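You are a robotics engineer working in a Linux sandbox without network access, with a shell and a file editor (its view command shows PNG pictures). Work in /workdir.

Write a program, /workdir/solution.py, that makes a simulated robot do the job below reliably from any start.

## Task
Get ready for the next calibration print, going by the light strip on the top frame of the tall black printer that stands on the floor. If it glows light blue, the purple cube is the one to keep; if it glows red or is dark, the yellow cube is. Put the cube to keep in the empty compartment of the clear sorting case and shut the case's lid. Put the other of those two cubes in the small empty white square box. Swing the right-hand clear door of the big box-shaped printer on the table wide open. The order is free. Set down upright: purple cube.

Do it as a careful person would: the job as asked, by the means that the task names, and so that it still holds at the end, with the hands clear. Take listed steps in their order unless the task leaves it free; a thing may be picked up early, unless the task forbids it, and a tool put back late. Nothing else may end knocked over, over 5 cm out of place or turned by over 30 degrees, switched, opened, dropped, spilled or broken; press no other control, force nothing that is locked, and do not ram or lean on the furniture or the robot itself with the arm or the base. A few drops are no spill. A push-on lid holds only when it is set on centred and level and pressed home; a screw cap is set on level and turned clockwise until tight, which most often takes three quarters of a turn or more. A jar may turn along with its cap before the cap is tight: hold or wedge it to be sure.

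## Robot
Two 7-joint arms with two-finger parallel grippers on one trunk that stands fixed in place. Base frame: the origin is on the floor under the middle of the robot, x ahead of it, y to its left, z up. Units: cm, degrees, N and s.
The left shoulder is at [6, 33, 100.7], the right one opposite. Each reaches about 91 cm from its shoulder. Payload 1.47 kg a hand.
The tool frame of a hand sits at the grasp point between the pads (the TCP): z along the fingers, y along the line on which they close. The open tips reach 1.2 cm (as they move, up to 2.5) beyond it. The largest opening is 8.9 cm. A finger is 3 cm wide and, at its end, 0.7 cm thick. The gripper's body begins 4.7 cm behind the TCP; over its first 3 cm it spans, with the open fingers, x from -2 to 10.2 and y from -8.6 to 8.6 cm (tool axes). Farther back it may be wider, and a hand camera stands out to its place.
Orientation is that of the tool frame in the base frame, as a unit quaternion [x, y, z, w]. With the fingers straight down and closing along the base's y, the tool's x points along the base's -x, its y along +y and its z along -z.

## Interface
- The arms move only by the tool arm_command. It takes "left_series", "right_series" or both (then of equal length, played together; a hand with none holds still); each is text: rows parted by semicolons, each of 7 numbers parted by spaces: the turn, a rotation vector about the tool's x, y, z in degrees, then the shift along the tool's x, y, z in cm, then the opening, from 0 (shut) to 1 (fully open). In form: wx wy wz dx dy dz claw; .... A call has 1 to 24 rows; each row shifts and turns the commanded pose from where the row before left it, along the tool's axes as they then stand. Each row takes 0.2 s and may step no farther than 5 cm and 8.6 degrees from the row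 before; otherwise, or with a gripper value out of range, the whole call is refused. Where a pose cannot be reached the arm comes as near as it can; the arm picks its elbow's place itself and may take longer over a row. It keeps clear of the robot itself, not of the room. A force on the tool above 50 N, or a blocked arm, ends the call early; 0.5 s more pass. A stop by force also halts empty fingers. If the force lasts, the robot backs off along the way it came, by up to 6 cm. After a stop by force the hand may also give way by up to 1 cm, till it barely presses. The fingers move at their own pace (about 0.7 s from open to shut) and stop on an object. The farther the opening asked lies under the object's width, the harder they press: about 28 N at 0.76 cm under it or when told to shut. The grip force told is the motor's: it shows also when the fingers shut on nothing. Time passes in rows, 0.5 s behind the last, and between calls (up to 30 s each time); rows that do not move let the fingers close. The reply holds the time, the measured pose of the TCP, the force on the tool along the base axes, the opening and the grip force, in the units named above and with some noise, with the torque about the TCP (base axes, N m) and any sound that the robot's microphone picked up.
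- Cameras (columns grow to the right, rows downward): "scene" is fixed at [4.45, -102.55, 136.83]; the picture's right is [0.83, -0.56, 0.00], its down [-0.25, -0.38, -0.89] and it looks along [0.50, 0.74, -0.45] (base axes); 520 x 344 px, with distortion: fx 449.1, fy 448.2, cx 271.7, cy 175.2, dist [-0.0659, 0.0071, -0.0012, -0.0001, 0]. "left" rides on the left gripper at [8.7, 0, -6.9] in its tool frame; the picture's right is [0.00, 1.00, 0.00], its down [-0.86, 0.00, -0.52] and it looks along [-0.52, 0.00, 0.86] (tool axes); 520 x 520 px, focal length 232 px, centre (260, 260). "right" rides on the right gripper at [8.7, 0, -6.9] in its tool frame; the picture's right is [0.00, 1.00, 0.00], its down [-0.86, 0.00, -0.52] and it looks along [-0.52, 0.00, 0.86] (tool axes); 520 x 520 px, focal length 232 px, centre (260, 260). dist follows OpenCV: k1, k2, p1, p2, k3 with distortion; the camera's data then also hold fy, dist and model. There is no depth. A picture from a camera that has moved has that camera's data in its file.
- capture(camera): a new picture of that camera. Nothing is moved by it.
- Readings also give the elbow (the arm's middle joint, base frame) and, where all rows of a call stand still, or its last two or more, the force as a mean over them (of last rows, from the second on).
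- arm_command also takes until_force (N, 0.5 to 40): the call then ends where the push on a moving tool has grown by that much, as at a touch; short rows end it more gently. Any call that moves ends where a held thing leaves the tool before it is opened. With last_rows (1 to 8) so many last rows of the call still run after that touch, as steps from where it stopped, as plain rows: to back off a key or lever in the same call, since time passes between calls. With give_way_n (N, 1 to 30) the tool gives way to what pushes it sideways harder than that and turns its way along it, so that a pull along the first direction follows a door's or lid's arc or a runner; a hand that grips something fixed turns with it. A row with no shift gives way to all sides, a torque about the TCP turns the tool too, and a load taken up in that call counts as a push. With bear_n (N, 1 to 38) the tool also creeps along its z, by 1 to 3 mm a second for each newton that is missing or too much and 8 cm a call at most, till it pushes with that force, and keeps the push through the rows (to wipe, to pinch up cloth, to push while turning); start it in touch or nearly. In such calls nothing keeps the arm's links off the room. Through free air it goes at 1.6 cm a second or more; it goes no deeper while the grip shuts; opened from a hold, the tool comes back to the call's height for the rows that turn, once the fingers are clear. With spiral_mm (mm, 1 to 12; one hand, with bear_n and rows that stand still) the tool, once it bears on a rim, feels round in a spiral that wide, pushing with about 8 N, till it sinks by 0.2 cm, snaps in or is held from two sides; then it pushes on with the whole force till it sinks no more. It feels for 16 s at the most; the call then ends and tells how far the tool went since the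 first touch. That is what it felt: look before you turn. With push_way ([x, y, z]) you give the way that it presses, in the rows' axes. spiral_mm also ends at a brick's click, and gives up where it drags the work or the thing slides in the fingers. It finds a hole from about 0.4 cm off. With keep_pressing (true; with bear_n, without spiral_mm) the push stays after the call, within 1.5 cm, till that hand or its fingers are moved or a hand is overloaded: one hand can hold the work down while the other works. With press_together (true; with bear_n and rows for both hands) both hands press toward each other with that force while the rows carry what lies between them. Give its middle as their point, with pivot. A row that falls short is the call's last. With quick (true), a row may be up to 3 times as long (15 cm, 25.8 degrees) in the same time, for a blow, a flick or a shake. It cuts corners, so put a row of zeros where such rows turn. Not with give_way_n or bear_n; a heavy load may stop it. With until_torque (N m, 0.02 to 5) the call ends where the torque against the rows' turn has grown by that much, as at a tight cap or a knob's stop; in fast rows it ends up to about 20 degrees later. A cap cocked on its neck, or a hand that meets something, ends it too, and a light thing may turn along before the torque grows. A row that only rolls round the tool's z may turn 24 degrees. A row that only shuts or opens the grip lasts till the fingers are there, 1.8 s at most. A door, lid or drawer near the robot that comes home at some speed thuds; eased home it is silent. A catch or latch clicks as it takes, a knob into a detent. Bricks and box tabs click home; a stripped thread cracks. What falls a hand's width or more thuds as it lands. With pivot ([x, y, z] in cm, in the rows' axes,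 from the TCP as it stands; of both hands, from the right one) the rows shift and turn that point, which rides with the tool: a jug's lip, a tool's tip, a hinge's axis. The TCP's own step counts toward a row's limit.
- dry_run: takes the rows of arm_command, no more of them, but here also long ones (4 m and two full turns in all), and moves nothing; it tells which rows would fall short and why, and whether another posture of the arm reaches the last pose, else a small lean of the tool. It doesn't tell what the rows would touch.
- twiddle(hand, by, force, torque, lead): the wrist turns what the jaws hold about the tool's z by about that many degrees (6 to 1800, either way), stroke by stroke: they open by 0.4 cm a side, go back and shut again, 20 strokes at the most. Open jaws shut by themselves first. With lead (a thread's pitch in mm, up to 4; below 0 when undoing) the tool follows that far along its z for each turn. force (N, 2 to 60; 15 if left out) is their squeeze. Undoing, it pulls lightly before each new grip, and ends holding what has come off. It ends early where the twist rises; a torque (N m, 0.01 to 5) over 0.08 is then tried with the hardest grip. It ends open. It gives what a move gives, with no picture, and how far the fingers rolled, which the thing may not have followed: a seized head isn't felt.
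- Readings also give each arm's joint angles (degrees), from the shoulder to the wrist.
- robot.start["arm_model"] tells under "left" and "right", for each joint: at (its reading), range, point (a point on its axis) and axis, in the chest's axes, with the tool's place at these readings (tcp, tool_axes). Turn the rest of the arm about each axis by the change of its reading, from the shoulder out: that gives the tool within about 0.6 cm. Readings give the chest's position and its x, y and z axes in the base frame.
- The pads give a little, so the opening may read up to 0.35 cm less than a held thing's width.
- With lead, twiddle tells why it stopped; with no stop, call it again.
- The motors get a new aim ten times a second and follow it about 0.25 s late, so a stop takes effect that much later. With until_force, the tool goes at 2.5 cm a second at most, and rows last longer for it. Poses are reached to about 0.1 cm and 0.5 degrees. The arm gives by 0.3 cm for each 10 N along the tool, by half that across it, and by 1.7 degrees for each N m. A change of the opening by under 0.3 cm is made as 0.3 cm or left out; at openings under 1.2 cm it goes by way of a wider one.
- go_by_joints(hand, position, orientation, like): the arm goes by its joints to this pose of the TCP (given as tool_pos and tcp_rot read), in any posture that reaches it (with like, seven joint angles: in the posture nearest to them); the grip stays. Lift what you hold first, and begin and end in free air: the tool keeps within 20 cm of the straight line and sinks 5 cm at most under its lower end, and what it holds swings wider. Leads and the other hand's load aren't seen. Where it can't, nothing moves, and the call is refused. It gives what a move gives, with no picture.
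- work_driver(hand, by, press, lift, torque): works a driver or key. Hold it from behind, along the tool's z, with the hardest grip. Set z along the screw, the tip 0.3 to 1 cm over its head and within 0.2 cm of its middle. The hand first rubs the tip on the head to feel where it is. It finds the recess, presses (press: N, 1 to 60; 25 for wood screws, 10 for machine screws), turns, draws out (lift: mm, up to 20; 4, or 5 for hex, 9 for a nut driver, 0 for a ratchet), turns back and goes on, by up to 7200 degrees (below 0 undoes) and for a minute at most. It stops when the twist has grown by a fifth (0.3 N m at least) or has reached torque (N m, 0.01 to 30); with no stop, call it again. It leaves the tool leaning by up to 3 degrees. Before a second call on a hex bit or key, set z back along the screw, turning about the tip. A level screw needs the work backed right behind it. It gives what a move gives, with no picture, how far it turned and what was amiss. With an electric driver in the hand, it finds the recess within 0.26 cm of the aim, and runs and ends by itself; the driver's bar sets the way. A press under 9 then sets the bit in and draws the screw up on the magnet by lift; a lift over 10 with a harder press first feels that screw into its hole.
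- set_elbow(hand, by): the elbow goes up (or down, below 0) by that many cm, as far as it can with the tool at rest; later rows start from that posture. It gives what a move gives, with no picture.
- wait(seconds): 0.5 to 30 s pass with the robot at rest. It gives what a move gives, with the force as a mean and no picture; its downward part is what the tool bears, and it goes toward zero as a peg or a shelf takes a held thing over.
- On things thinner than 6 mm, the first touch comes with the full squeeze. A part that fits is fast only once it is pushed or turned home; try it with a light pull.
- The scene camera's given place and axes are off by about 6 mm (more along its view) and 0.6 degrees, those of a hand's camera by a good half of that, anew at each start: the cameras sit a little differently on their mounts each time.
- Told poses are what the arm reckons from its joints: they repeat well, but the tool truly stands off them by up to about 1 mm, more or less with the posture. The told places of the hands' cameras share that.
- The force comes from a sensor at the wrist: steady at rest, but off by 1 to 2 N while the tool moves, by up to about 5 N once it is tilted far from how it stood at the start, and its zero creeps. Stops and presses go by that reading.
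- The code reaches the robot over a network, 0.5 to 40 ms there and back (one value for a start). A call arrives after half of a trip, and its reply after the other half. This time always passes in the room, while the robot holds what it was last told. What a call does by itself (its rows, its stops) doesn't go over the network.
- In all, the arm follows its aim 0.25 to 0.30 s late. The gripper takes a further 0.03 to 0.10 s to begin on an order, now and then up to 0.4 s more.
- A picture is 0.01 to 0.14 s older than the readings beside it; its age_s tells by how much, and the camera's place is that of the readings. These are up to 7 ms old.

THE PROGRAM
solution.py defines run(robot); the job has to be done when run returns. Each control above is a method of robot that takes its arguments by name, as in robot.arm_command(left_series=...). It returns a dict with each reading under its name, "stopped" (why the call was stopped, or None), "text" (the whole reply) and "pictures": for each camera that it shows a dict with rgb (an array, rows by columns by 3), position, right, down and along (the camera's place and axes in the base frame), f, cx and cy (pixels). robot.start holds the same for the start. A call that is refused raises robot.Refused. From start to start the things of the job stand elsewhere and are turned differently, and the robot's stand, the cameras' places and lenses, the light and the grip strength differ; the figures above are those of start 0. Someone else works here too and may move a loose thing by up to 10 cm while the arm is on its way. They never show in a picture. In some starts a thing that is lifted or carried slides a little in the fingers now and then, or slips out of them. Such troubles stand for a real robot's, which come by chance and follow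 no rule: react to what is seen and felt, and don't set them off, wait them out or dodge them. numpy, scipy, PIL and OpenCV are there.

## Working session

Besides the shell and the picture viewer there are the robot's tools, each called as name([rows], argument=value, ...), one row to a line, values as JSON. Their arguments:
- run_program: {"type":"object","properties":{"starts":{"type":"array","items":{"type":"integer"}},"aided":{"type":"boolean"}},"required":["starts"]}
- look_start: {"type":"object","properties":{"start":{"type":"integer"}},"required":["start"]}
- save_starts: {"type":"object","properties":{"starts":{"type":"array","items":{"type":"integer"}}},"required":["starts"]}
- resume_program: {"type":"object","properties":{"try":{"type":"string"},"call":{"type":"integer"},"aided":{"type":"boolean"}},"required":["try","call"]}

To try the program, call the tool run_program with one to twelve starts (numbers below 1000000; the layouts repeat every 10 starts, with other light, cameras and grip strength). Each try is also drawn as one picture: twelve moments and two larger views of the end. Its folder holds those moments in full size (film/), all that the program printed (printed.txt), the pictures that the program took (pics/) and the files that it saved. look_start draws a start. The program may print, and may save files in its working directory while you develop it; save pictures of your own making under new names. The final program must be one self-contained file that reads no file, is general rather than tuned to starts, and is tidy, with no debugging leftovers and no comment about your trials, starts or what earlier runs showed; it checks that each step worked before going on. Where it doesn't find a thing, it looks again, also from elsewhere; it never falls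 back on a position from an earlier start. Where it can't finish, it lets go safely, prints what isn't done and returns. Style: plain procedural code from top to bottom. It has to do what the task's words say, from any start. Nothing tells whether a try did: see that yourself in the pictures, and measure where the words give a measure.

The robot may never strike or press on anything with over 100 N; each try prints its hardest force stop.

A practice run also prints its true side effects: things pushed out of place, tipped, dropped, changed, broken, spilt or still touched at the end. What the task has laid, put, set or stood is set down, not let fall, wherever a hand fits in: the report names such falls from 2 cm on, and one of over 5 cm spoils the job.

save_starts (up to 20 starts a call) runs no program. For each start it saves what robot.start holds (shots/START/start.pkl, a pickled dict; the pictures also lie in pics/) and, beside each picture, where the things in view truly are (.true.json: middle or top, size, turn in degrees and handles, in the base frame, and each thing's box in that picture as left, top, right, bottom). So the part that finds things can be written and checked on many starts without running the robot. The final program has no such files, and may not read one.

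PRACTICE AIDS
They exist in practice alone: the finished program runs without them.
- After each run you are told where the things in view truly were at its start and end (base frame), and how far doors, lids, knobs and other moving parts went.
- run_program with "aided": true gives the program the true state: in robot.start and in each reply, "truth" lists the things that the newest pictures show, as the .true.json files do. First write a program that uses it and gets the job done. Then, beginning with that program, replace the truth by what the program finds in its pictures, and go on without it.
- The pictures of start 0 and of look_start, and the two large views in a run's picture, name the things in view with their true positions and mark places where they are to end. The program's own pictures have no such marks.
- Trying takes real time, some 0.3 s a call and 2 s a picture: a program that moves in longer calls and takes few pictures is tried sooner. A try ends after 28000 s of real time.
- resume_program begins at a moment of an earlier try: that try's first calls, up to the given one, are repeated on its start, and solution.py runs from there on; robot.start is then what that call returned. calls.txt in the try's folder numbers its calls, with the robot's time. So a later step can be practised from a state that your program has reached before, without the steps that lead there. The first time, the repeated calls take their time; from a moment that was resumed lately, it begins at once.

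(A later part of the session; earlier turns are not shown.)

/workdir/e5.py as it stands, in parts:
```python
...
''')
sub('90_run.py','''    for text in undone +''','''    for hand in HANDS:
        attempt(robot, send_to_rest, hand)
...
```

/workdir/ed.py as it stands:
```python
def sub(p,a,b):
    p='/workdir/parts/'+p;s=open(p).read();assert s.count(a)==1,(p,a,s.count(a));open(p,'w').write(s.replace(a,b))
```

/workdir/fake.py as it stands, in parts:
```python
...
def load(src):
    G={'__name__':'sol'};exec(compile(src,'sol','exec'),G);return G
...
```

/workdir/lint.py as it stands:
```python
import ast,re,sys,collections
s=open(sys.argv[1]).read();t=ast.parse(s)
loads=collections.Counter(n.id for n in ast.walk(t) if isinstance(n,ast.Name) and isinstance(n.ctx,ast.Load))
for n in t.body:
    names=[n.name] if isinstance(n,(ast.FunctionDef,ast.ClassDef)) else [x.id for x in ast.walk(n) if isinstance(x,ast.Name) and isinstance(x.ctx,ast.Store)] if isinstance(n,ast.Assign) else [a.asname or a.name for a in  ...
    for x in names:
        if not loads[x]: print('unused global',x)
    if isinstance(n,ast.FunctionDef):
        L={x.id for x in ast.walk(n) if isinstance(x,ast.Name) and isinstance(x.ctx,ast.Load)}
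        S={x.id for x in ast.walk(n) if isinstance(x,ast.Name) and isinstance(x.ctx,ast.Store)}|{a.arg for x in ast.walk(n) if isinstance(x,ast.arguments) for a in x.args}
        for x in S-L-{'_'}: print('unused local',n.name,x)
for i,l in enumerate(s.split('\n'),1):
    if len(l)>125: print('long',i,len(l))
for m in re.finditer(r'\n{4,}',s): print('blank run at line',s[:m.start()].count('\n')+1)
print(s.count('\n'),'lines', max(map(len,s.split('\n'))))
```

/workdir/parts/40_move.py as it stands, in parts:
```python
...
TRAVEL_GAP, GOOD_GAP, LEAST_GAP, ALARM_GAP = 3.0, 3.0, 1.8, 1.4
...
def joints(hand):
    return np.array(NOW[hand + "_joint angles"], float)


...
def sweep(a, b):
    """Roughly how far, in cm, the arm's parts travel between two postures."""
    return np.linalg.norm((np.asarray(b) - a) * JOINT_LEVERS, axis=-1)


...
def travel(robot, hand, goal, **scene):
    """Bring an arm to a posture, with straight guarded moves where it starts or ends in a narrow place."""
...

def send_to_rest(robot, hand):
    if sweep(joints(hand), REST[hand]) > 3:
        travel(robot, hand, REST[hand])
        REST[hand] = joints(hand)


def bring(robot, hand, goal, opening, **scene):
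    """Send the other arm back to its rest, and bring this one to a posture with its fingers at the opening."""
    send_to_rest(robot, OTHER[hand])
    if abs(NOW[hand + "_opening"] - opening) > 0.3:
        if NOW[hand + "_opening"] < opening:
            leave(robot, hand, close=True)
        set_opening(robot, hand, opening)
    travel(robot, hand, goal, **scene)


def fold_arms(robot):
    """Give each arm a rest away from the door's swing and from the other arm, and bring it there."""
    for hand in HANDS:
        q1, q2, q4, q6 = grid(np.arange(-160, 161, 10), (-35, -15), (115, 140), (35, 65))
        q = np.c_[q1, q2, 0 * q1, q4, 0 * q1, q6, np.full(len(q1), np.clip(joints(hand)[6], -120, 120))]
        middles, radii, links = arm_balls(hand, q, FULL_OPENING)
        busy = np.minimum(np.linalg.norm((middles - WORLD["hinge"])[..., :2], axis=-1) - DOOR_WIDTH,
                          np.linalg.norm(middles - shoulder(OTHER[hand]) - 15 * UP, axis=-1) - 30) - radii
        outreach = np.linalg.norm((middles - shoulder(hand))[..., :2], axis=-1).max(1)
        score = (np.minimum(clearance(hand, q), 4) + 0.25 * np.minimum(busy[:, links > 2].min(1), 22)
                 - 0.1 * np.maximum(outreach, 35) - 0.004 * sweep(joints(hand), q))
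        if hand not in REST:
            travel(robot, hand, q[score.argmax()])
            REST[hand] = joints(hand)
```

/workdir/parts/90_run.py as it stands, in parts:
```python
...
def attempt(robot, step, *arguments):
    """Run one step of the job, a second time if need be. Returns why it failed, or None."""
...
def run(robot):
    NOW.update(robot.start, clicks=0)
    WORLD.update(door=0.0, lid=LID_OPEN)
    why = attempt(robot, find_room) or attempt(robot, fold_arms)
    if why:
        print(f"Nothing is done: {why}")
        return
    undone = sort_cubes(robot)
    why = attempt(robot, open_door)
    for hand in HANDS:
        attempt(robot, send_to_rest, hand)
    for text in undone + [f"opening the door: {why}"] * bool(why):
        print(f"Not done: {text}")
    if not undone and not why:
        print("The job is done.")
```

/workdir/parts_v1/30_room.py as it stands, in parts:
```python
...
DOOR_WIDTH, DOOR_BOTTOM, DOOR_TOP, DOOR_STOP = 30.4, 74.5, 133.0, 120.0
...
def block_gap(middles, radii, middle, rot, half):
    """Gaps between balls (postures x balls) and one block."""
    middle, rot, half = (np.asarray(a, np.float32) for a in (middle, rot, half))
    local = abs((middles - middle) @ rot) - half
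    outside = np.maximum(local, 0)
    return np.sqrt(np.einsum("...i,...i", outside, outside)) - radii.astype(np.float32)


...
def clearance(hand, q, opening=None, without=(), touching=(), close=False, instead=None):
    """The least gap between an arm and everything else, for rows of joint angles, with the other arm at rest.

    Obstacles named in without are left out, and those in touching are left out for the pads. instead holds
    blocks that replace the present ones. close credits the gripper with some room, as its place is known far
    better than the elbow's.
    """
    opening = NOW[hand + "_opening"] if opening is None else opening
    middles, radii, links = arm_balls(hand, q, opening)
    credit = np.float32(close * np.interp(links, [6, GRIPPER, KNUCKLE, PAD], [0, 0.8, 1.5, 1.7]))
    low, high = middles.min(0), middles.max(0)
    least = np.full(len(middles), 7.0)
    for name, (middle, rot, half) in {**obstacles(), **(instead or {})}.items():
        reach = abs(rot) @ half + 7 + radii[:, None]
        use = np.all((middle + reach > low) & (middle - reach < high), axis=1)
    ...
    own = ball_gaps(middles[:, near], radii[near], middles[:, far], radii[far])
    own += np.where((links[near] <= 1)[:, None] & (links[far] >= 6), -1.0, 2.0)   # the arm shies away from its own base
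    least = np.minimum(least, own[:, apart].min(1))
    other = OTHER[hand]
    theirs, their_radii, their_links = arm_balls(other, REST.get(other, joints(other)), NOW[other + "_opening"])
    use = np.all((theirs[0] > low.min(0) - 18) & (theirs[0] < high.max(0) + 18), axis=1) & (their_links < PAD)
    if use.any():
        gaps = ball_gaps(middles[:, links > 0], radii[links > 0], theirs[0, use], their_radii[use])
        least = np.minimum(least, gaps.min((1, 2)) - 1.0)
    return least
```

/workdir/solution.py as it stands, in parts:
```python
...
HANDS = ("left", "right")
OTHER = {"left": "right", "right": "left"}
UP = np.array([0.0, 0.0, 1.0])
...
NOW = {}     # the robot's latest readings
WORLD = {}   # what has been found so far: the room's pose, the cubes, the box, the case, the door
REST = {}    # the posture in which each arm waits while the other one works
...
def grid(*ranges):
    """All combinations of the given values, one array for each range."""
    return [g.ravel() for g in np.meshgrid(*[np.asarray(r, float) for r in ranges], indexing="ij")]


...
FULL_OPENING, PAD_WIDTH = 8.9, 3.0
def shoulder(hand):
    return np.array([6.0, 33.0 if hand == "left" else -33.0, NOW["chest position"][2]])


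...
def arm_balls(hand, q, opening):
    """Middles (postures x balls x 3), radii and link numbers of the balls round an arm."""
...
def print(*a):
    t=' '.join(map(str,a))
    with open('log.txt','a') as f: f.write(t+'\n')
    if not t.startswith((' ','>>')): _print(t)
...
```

```bash
cd /workdir; grep -h "plan_pull" runs/025_start12*/log.txt | cut -c1-140; tail -12 runs/025_start123/log.txt | cut -c1-170; head -12 runs/025_start123/log.txt | cut -c1-150;  grep -B3 -A6 "ERROR t=60" runs/025_start127/log.txt | cut -c1-200
```

```text
>> plan_pull [] {'score': (16.07), 'hand': 'right', 'end': (116.0), 'swivel': (20.0), 'tilt': (50.0), 'flipped': (1.0), 'rise': (1.5)} 8.5s
>> plan_pull [] {'score': (17.44), 'hand': 'right', 'end': (116.0), 'swivel': (10.0), 'tilt': (70.0), 'flipped': (1.0), 'rise': (1.5)} 8.2s
>> plan_pull [] {'score': (15.18), 'hand': 'left', 'end': (116.0), 'swivel': (20.0), 'tilt': (50.0), 'flipped': (1.0), 'rise': (1.5)} 3.0s
>> plan_pull [] {'score': (11.32), 'hand': 'left', 'end': (98.02), 'swivel': (20.0), 'tilt': (50.0), 'flipped': (1.0), 'rise': (1.5)} 2.8s
>> plan_pull [] {'score': (6.18), 'hand': 'left', 'end': (116.0), 'swivel': (0.0), 'tilt': (70.0), 'flipped': (1.0), 'rise': (0.0)} 3.7s
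>> plan_pull [] {'score': (12.33), 'hand': 'right', 'end': (87.0), 'swivel': (20.0), 'tilt': (60.0), 'flipped': (0.0), 'rise': (1.5)} 7.2s
>> plan_pull [] {'score': (5.28), 'hand': 'right', 'end': (116.0), 'swivel': (30.0), 'tilt': (90.0), 'flipped': (0.0), 'rise': (1.5)} 2.5s
>> plan_pull [] {'score': (15.94), 'hand': 'right', 'end': (116.0), 'swivel': (20.0), 'tilt': (70.0), 'flipped': (0.0), 'rise': (1.5)} 8.0s
>> plan_pull [] {'score': (17.0), 'hand': 'right', 'end': (116.0), 'swivel': (20.0), 'tilt': (60.0), 'flipped': (0.0), 'rise': (0.0)} 7.9s
>> plan_pull [] {'score': (16.86), 'hand': 'right', 'end': (116.0), 'swivel': (20.0), 'tilt': (60.0), 'flipped': (0.0), 'rise': (1.5)} 7.7s
>> plan_pull [] {'score': (16.64), 'hand': 'right', 'end': (116.0), 'swivel': (20.0), 'tilt': (60.0), 'flipped': (1.0), 'rise': (0.0)} 7.4s
>> plan_pull [] {'score': (15.88), 'hand': 'right', 'end': (116.0), 'swivel': (20.0), 'tilt': (70.0), 'flipped': (1.0), 'rise': (1.5)} 7.8s
>> plan_pull [] {'score': (16.45), 'hand': 'right', 'end': (116.0), 'swivel': (20.0), 'tilt': (50.0), 'flipped': (1.0), 'rise': (1.5)} 8.2s
  t=251.4 arm r [ 21.52 -36.92 107.19] 75 -27 -98 123 13 136 36 F [-2.4, 1.6, -2.6] o 4.96 g 0.0 rows 1   
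  t=253.5 arm r [ 24.84 -39.12 107.26] 86 -33 -106 114 13 138 42 F [-2.5, 1.4, -2.8] o 4.96 g 0.0 rows 8 {'until_force': 8}  
>> pull_door [] None 0.1s
  picture 13 right ['open_door', 'attempt']
>> door_as_thought [] True 0.1s
  t=256.9 arm r [ 29.51 -37.99 111.26] 96 -35 -109 103 21 141 51 F [-2.5, 1.7, -2.6] o 4.96 g 0.0 rows 13 {'until_force': 12}  
>> attempt [] None 12.5s
>> attempt ['left'] None 0.0s
TROUBLE t=257 there is no room where the right arm was to go
TROUBLE t=257 there is no room where the right arm was to go
>> attempt ['right'] there is no room where the right arm was to go 0.2s
The job is done.
>> locate_room [] 6.577312962179871 3.3s
>> attempt [] None 3.9s
  t=6.2 go_ l [ 33.33   2.4  115.  ] 42 -9 5 96 0 95 -129 F [-0.2, 0.2, 0.1] o 8.87 g 0.1 err 0.2 gap 3.7  
  t=7.2 go_ l [ 33.38   9.58 112.57] 31 -18 8 108 0 94 -134 F [0.3, 0.3, 0.5] o 8.87 g 0.0 err 0.4 gap 3.3  
  t=8.9 go_ l [ 32.37  16.5  109.38] 21 -26 11 119 -1 93 -138 F [0.1, 0.1, 0.4] o 8.87 g 0.2 err 1.6 gap 3.8  
  t=9.9 go_ l [ 30.2   22.98 105.56] 8 -35 15 131 0 92 -144 F [0.4, 0.1, 0.1] o 8.87 g 0.2 err 0.2 gap 5.7  
  t=11.0 go_ l [ 34.79  36.79 110.32] -4 -44 6 135 -10 80 -147 F [0.0, 0.0, 0.6] o 8.87 g 0.0 err 0.7 gap 3.9  
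  t=12.8 go_ l [ 30.77  54.95 118.82] -18 -53 -7 134 -25 67 -151 F [0.2, 0.0, 0.6] o 8.87 g 0.0 err 0.7 gap 7.0  
  t=14.6 go_ l [ 33.94  52.59 111.06] -22 -44 -4 137 -13 66 -134 F [0.1, 0.0, 0.1] o 8.87 g 0.1 err 1.5 gap 5.7  
  t=15.7 go_ l [ 35.75  50.14 103.31] -29 -34 0 139 0 65 -119 F [0.0, -0.2, 0.2] o 8.87 g 0.1 err 0.6 gap 5.6  
  t=17.0 go_ r [ 26.61 -55.83 127.35] -67 -36 10 101 7 95 130 F [0.7, 0.4, 0.9] o 8.87 g 0.0 err 0.2 gap 7.0  
  t=18.4 go_ r [ 19.74 -70.87 125.4 ] -69 -34 0 114 0 65 119 F [0.8, 0.7, 0.9] o 8.87 g 0.1 err 0.3 gap 7.0  
  t=60.5 arm r [ 65.63 -25.97  79.89] 5 28 5 121 41 1 132 F [0.1, 0.5, 0.2] o 3.4 g 0.0 rows 14 {'until_force': 12}  
  picture 3 right ['take_cube', 'g']
>> track_case [] None 0.2s
ERROR t=60 yellow 2.7
   seen box [ 86.79 -25.95  24.  ] e0.19 | green [ 72.07 -23.05  87.64] e0.09 | purple [ 71.49 -27.11  23.58] e0.11 | yellow [ 60.7  -23.78  12.15] e2.74
>> take_cube [] False 0.6s
  t=62.0 arm r [ 65.61 -25.99  79.9 ] 5 28 5 121 41 1 132 F [0.0, 0.5, 0.2] o 4.39 g 0.0 rows 1   
  picture 4 right ['put_cube', 'attempt']
>> track_case [] None 0.2s
   seen box [ 86.75 -26.09  25.  ] e0.33 | green [ 72.06 -23.07  87.99] e0.09 | purple [ 71.62 -27.09  25.25] e0.15 | yellow [ 57.26 -22.68  12.28] e0.10
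```

View /workdir/runs/025_start123/film.png

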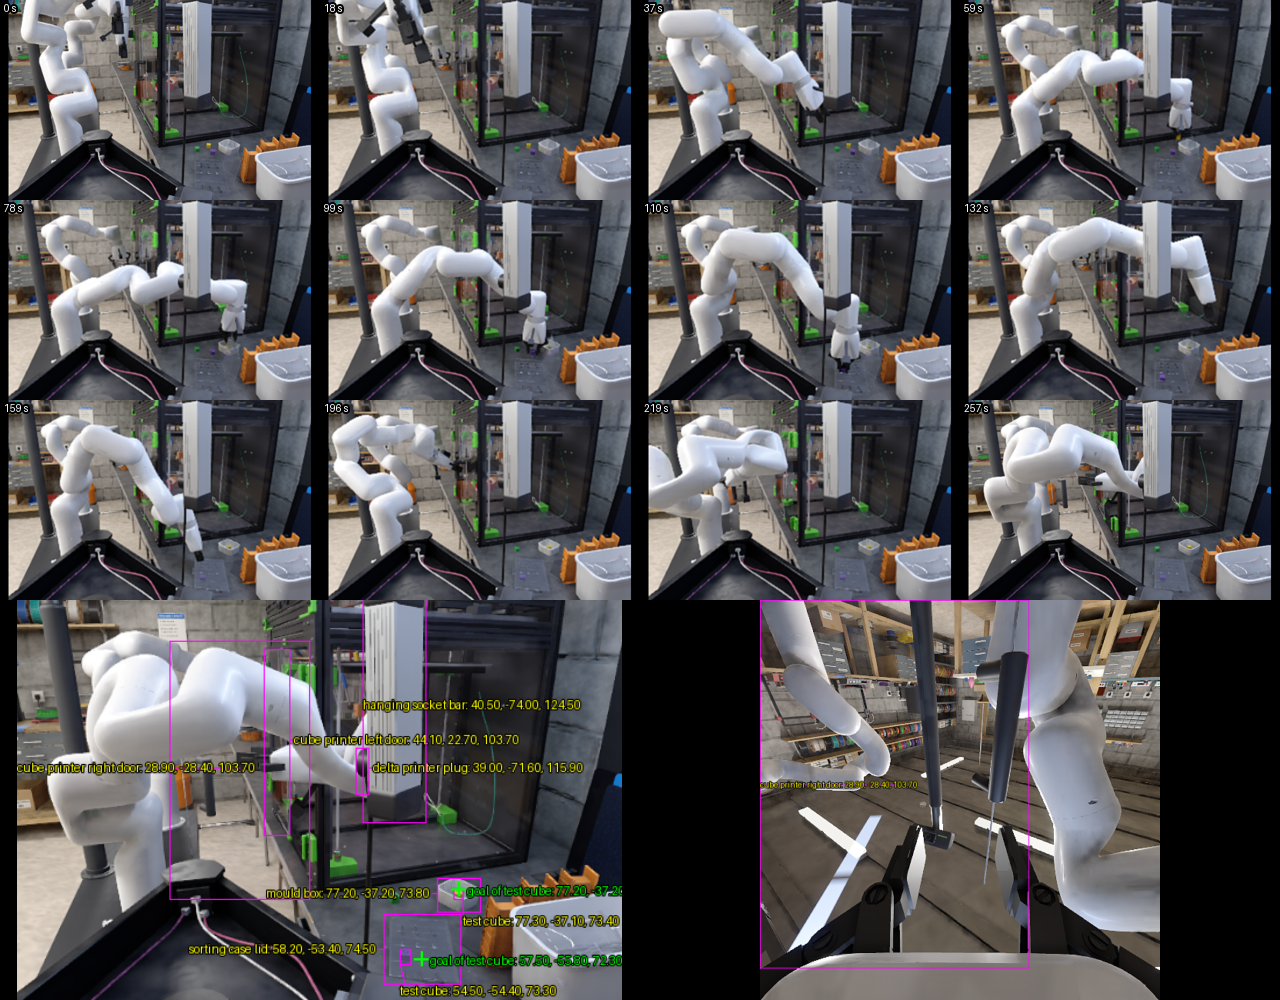

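```bash
cd /workdir; cat > e6.py <<'E'
from ed import sub
s=open('parts/40_move.py').read()
i=s.index('def send_to_rest');j=s.index('    if abs(NOW[hand + "_opening"] - opening) > 0.3:')
s=s[:i]+'''def at_rest(hand):
    return hand in REST and sweep(joints(hand), REST[hand]) < 3


def bring(robot, hand, goal, opening, **scene):
    """Send the other arm back to its rest, and bring this one to a posture with its fingers at the opening."""
    other = OTHER[hand]
    if not at_rest(other):
        travel(robot, other, REST[other])
        REST[other] = joints(other)
'''+s[j:]
i=s.index('def fold_arms')
s=s[:i]+'''def fold_arms(robot):
    """Give each arm that isn't at rest a posture away from the door's swing and the other arm, and bring it there."""
    for hand in HANDS:
        if at_rest(hand):
            continue
        q1, q2, q4, q6 = grid(np.arange(-160, 161, 10), (-35, -15), (115, 140), (35, 65))
        q = np.c_[q1, q2, 0 * q1, q4, 0 * q1, q6, np.full(len(q1), np.clip(joints(hand)[6], -120, 120))]
        middles, radii, links = arm_balls(hand, q, FULL_OPENING)
        busy = np.minimum(np.linalg.norm((middles - WORLD["hinge"])[..., :2], axis=-1) - DOOR_WIDTH,
                          np.linalg.norm(middles - shoulder(OTHER[hand]) - 15 * UP, axis=-1) - 30) - radii
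        outreach = np.linalg.norm((middles - shoulder(hand))[..., :2], axis=-1).max(1)
        gap = clearance(hand, q)
        score = (np.minimum(gap, 4) - 10 * (gap < LEAST_GAP) + 0.25 * np.minimum(busy[:, links > 2].min(1), 22)
                 - 0.1 * np.maximum(outreach, 35) - 0.004 * sweep(joints(hand), q))
        travel(robot, hand, q[score.argmax()])
        REST[hand] = joints(hand)
'''
open('parts/40_move.py','w').write(s)
sub('90_run.py','''    for hand in HANDS:
        attempt(robot, send_to_rest, hand)
''','''    attempt(robot, fold_arms)
''')
sub('30_room.py','''        least = np.minimum(least, gaps.min((1, 2)) - 1.0)
''','''        least = np.minimum(least, gaps.min((1, 2)) - 1.0)
    for shape in (instead or {}).values():
        least = np.minimum(least, block_gap(theirs, their_radii, *shape).min())
''')
sub('30_room.py','''    Obstacles named in without are left out, and those in touching are left out for the pads. instead holds
    blocks that replace the present ones. close credits the gripper with some room, as its place is known far
    better than the elbow's.
''','''    Obstacles named in without are left out, and those in touching are left out for the pads. instead holds
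    blocks at the places that they are to be moved to, where they must clear the other arm too. close credits
    the gripper with some room, as its place is known far better than the elbow's.
''')
E
python e6.py; sh mk.sh; python -c "
import fake
G=fake.load(open('solution.py').read());print('ok')"; grep -n "REST" parts/[1-9]*.py | cut -c1-150
```

```text
ok
parts/10_head.py:18:REST = {}    # the posture in which each arm waits while the other one works
parts/30_room.py:164:    theirs, their_radii, their_links = arm_balls(other, REST.get(other, joints(other)), NOW[other + "_opening"])
parts/40_move.py:232:    return hand in REST and sweep(joints(hand), REST[hand]) < 3
parts/40_move.py:239:        travel(robot, other, REST[other])
parts/40_move.py:240:        REST[other] = joints(other)
parts/40_move.py:263:        REST[hand] = joints(hand)
```

run_program(starts=[132,133], aided=true)

```text
start 132: the program ran to its end; ended at 308 s after 168 calls; force stops 0; side effects: none; picture: runs/026_start132/film.png
truly, at the start (base frame, cm): test cube middle [58.6, 52.7, 73.1], turned 7.0 degrees; sorting case compartment top [73.0, 43.7, 72.3], turned -69.0 degrees; sorting case lid middle [79.2, 48.7, 81.0], turned to 100.0 degrees (shut 0.0, open 170.0); test cube middle [53.6, 62.7, 73.0], turned -168.0 degrees; mould box middle [69.1, 72.3, 73.8], turned 166.0 degrees; cube printer right door middle [28.3, 69.4, 103.7], turned to 0.0 degrees (shut 0.0, open 120.0); delta printer plug middle [71.1, 19.5, 115.9], turned -105.0 degrees
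truly, at the end (base frame, cm): test cube middle [69.9, 42.4, 73.3], turned -69.0 degrees; sorting case compartment top [72.9, 43.6, 72.3], turned -69.0 degrees; sorting case lid middle [71.8, 45.9, 74.5], turned to 0.9 degrees (shut 0.0, open 170.0); test cube middle [68.9, 73.1, 73.4], turned -165.0 degrees; mould box middle [69.1, 72.3, 73.8], turned 166.0 degrees; cube printer right door middle [33.5, 42.8, 103.7], turned to 116.2 degrees (shut 0.0, open 120.0); cube printer left door middle [8.0, 89.7, 103.7], turned to 0.0 degrees (shut 0.0, open 120.0); printer manual middle [74.3, -41.7, 95.3], turned -33.0 degrees
truly, parts that move: sorting case lid turns from 0 (shut) to 170 (open) degrees: 100 at the start, 0.7 to 100 on the way, 0.9 at the end; cube printer right door turns from 0 (shut) to 120 (open) degrees: 0 at the start, 0 to 116.3 on the way, 116.2 at the end; cube printer left door turns from 0 (shut) to 120 (open) degrees: 0 at the start, 0 to 0 on the way, 0 at the end; cube printer bed slides from -40 (shut) to 340 (open) mm: 0.1 at the start, 0.1 to 0.1 on the way, 0.1 at the end
The light strip is light blue, so the purple cube is the one to keep.
The job is done.

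start 133: the program ran to its end; ended at 265 s after 138 calls; force stops 0; side effects: none; picture: runs/026_start133/film.png
truly, at the start (base frame, cm): test cube middle [68.0, -37.9, 73.1], turned 52.0 degrees; sorting case compartment top [57.5, -55.8, 72.3], turned -114.0 degrees; sorting case lid middle [65.4, -56.6, 81.0], turned to 100.0 degrees (shut 0.0, open 170.0); test cube middle [68.9, -31.7, 73.0], turned -29.0 degrees; mould box middle [77.2, -37.2, 73.8], turned 20.0 degrees; cube printer right door middle [44.1, -5.9, 103.7], turned to 0.0 degrees (shut 0.0, open 120.0); hanging socket bar middle [40.5, -74.0, 124.5], turned -150.0 degrees; cube printer left door middle [44.1, 22.7, 103.7], turned to 0.0 degrees (shut 0.0, open 120.0)
truly, at the end (base frame, cm): test cube middle [54.5, -54.4, 73.3], turned 66.0 degrees; sorting case compartment top [57.5, -55.8, 72.3], turned -114.0 degrees; sorting case lid middle [58.3, -53.4, 74.5], turned to 0.9 degrees (shut 0.0, open 170.0); test cube middle [77.3, -37.2, 73.4], turned -15.0 degrees; mould box middle [77.2, -37.2, 73.8], turned 20.0 degrees; cube printer right door middle [28.9, -28.3, 103.7], turned to 115.8 degrees (shut 0.0, open 120.0); delta printer plug middle [39.0, -71.6, 115.9], turned -150.0 degrees; hanging socket bar middle [40.5, -74.0, 124.5], turned -150.0 degrees; cube printer left door middle [44.1, 22.7, 103.7], turned to 0.0 degrees (shut 0.0, open 120.0)
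truly, parts that move: sorting case lid turns from 0 (shut) to 170 (open) degrees: 100 at the start, 0.6 to 100 on the way, 0.9 at the end; cube printer right door turns from 0 (shut) to 120 (open) degrees: 0 at the start, 0 to 115.8 on the way, 115.8 at the end; cube printer left door turns from 0 (shut) to 120 (open) degrees: 0 at the start, 0 to 0 on the way, 0 at the end; cube printer bed slides from -40 (shut) to 340 (open) mm: 0.1 at the start, 0.1 to 0.1 on the way, 0.1 at the end
The light strip is light blue, so the purple cube is the one to keep.
The job is done.
```

```bash
cd /workdir; tail -12 runs/026_start133/log.txt | cut -c1-150; cat parts/[1-9]*.py > solution.py; python lint.py solution.py; grep -n -i "start [0-9]\|trial\|debug\|truth\|open(\|pickle\|earlier\|run [0-9]" solution.py; grep -n "#" solution.py | grep -v "# ----" | cut -c1-175
```

```text
  picture 13 right ['open_door', 'attempt']
>> door_as_thought [] True 0.1s
>> attempt [] None 11.8s
  t=257.9 go_ r [ 31.26 -38.92 110.02] 66 -42 -79 109 11 119 -127 F [1.6, 1.2, 0.1] o 4.96 g 0.0 err 2.2 gap 3.1  
  t=258.8 go_ r [ 31.7  -39.35 110.46] 62 -42 -76 109 10 116 -127 F [1.2, 1.1, -0.2] o 4.96 g 0.1 err 2.1 gap 2.8  
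  t=260.0 go_ r [ 33.41 -42.72 112.85] 41 -39 -61 110 8 106 -126 F [0.1, 0.7, 0.1] o 4.96 g 0.0 err 0.5 gap 4.5  
  t=261.2 go_ r [ 34.63 -46.82 116.04] 20 -37 -45 111 7 96 -126 F [0.0, 0.1, 1.0] o 4.96 g 0.0 err 0.5 gap 4.5  
  t=262.4 go_ r [ 35.46 -50.92 119.53] 1 -37 -31 112 4 86 -123 F [-0.3, -0.1, 0.7] o 4.96 g 0.1 err 1.1 gap 4.5  
  t=263.6 go_ r [ 36.12 -55.02 122.91] -19 -35 -15 113 2 75 -122 F [-0.8, 0.4, 1.0] o 4.96 g 0.0 err 0.3 gap 4.4  
  t=264.7 go_ r [ 36.8  -58.91 125.45] -37 -35 -1 115 -1 65 -118 F [0.2, 0.4, 1.2] o 4.96 g 0.1 err 2.7 gap 3.3  
>> attempt [] None 0.6s
The job is done.
unused local rim_evidence _away
unused global run
1837 lines 125
1357:def best_carry(hand, q, grips, target, lifted, trials):
1377:    pick = RNG.choice(len(start), trials, p=weight / weight.sum())
1379:    spin -= 360 * np.sign(spin) * (RNG.uniform(60, 300, trials) < abs(spin))
1382:    way.update(end=end, spin=spin, lag=RNG.choice([1, 1, 1.7], trials),
1383:               bend=RNG.normal(0, 3, (trials, 3)) * [1, 1, 0] * RNG.integers(2, size=(trials, 1)))
1385:    steps = [(*carry_pose(way, np.full(trials, s)), carrying if s or lifted else taking) for s in np.linspace(0, 1, 15)]
16:NOW = {}     # the robot's latest readings
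17:WORLD = {}   # what has been found so far: the room's pose, the cubes, the box, the case, the door
18:REST = {}    # the posture in which each arm waits while the other one works
82:# Right arm stretched upright, measured from its shoulder. The left arm is its mirror image.
90:JOINT_LEVERS = np.radians([60, 70, 45, 55, 24, 28, 11])   # cm of sweep for each degree
92:# Link, two end points, radius.
103:# Gripper body and camera as balls in the tool frame.
107:GRIPPER, KNUCKLE, PAD = 7, 8, 9   # numbered on from the links
222:# Furniture in room coordinates: low corner, high corner.
242:# The robot's own stand, in the base frame.
248:DOOR_INSET = 0.6                             # from the hinge line back to the pane's middle
249:HANDLE = np.array([-2.9, 26.9, 105.8])       # middle of the bar, from the hinge line of the shut door
253:# The case's frame: origin on the table under the middle of the hinge, x toward the front, y along the hinge.
379:    own += np.where((links[near] <= 1)[:, None] & (links[far] >= 6), -1.0, 2.0)   # the arm shies away from its own base
394:# Clearances: sought on the way through free air, good and least for planned work, and where a move is broken off.
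660:CAMERA_AXES = np.array([[0, 1, 0], [-0.856, 0, -0.517], [-0.517, 0, 0.856]])   # right, down, along; in the tool frame
661:# Half of the open hand's outline as its camera sees it: the two ends of a finger's edges, and the body's rim.
665:MOUNT_PLAY = np.array([0.25, 0.25, 0.4, 0.3, 0.3, 0.3])   # usual shift and turn of a hand's camera, in its own axes
666:GRIPPER_ROW = 425   # the gripper's body fills a hand camera's picture from about this row down
667:MOUNTS = {}         # for each hand's camera: what it has shown of the open hand, and its shift and turn
803:CAMERA_SIGHT = unit([-0.28, 0, 0.96])   # a line of sight halfway between the fingertips and the picture's top
842:PRINTER_FRONT = np.array([54.0, 13.35, 0.0])   # on the floor under the middle of the box printer's front
926:WORK_AREA = ((50, -76), (112, -19.9))                    # the table beside the box printer, in room coordinates
928:HUES = {"purple": 62, "yellow": -82, "green": -143}      # directions in the plane of colour_ratios()
929:CLEAR_OUTLINE = 0.6                                      # a cube that matches less than this is partly hidden
930:SLANT = 0.6                                              # the most that a look for the case may lean, as a slope
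933:# Straight lines of a thing in its own frame: the axis that they lie across, where on it, and their two ends.
1112:    contrast -= np.median((contrast * seen)[abs(x[:, 0]) < 5], axis=0)   # takes out the dividers
1188:RING_RADIUS = 0.5   # of the dark ring that marks the purple cube's top
1231:STRIP_ENDS = np.array([[17.7, -58.0, 91.5], [9.1, -71.9, 91.5]])   # in room coordinates
1243:        if cv2.dilate(np.uint8(lit), np.ones((5, 1), np.uint8)).mean(1).max() > 0.85:   # the logo is much shorter
1292:CUBE_OPENING = 3.4     # round a cube before it is gripped
1293:TIP_LIFT = 0.4         # from the cube's foot up to the pads' lowest corner
1294:HOVER = 4.5            # from the table up to the foot of a carried cube
1296:ROLL = 60              # a cube that is turned this far and set on its edge settles on the next face
1404:    if over_case(foot):   # the fingers only fit in the middle of a compartment, closing along its length
1587:LID_REACH = 11.5    # from the hinge to where the fingertips bear on the lid
1588:LID_PRESS = 10.0    # the lid is pushed by its arc down to this angle, and from there straight down
1589:LID_FORCE = 40.0    # the lid is pressed no deeper once it pushes back with this force
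1675:HANDLE_DEPTH = 1.5                       # from the fingertips back to the bar's middle
1676:DOOR_YIELD = np.array([0, 0.01, 0.01])   # cm given for each N felt: along the swing, along the door, upward
1816:    for name, target in 2 * [(other, "box"), (keep, "case")]:   # one cube may be in the other's way
```

```bash
cd /workdir && ls && wc -l solution.py && python lint.py solution.py && grep -n "trials" solution.py parts/*.py; ls runs | tail -5
```

```text
body.py
cams.pkl
e1.py
e2.py
e3.py
e4.py
e5.py
e6.py
ed.py
fake.py
final.py
greens.pkl
kin.py
lay.pkl
lay.py
lint.py
log.txt
m.pkl
mk.sh
mont.py
o1.txt
o2.txt
old_stub.py
parts
parts_v1
pics
rings.pkl
runs
shots
solution.py
start0
t1.py
t10.py
t11.py
t12.py
t13.py
t14.py
t15.py
t16.py
t17.py
t18.py
t19.py
t2.py
t20.py
t21.py
t22.py
t23.py
t24.py
t25.py
t26.py
t27.py
t28.py
t29.py
t3.py
t30.py
t31.py
t32.py
t33.py
t34.py
t35.py
t36.py
t4.py
t40.py
t41.py
t42.py
t43.py
t44.py
t45.py
t46.py
t47.py
t48.py
t48h.py
t49.py
t5.py
t50.py
t51.py
t52.py
t53.py
t54.py
t55.py
t6.py
t7.py
t8.py
t9.py
tl.py
v
vl.py
x1.py
x2.py
x3.py
x4.py
x5.py
x6.py
x7.py
xlib.py
1837 solution.py
unused local rim_evidence _away
unused global run
1837 lines 125
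solution.py:1357:def best_carry(hand, q, grips, target, lifted, trials):
solution.py:1377:    pick = RNG.choice(len(start), trials, p=weight / weight.sum())
solution.py:1379:    spin -= 360 * np.sign(spin) * (RNG.uniform(60, 300, trials) < abs(spin))
solution.py:1382:    way.update(end=end, spin=spin, lag=RNG.choice([1, 1, 1.7], trials),
solution.py:1383:               bend=RNG.normal(0, 3, (trials, 3)) * [1, 1, 0] * RNG.integers(2, size=(trials, 1)))
solution.py:1385:    steps = [(*carry_pose(way, np.full(trials, s)), carrying if s or lifted else taking) for s in np.linspace(0, 1, 15)]
parts/60_cubes.py:70:def best_carry(hand, q, grips, target, lifted, trials):
parts/60_cubes.py:90:    pick = RNG.choice(len(start), trials, p=weight / weight.sum())
parts/60_cubes.py:92:    spin -= 360 * np.sign(spin) * (RNG.uniform(60, 300, trials) < abs(spin))
parts/60_cubes.py:95:    way.update(end=end, spin=spin, lag=RNG.choice([1, 1, 1.7], trials),
parts/60_cubes.py:96:               bend=RNG.normal(0, 3, (trials, 3)) * [1, 1, 0] * RNG.integers(2, size=(trials, 1)))
parts/60_cubes.py:98:    steps = [(*carry_pose(way, np.full(trials, s)), carrying if s or lifted else taking) for s in np.linspace(0, 1, 15)]
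025_start127
025_start128
025_start129
026_start132
026_start133
```

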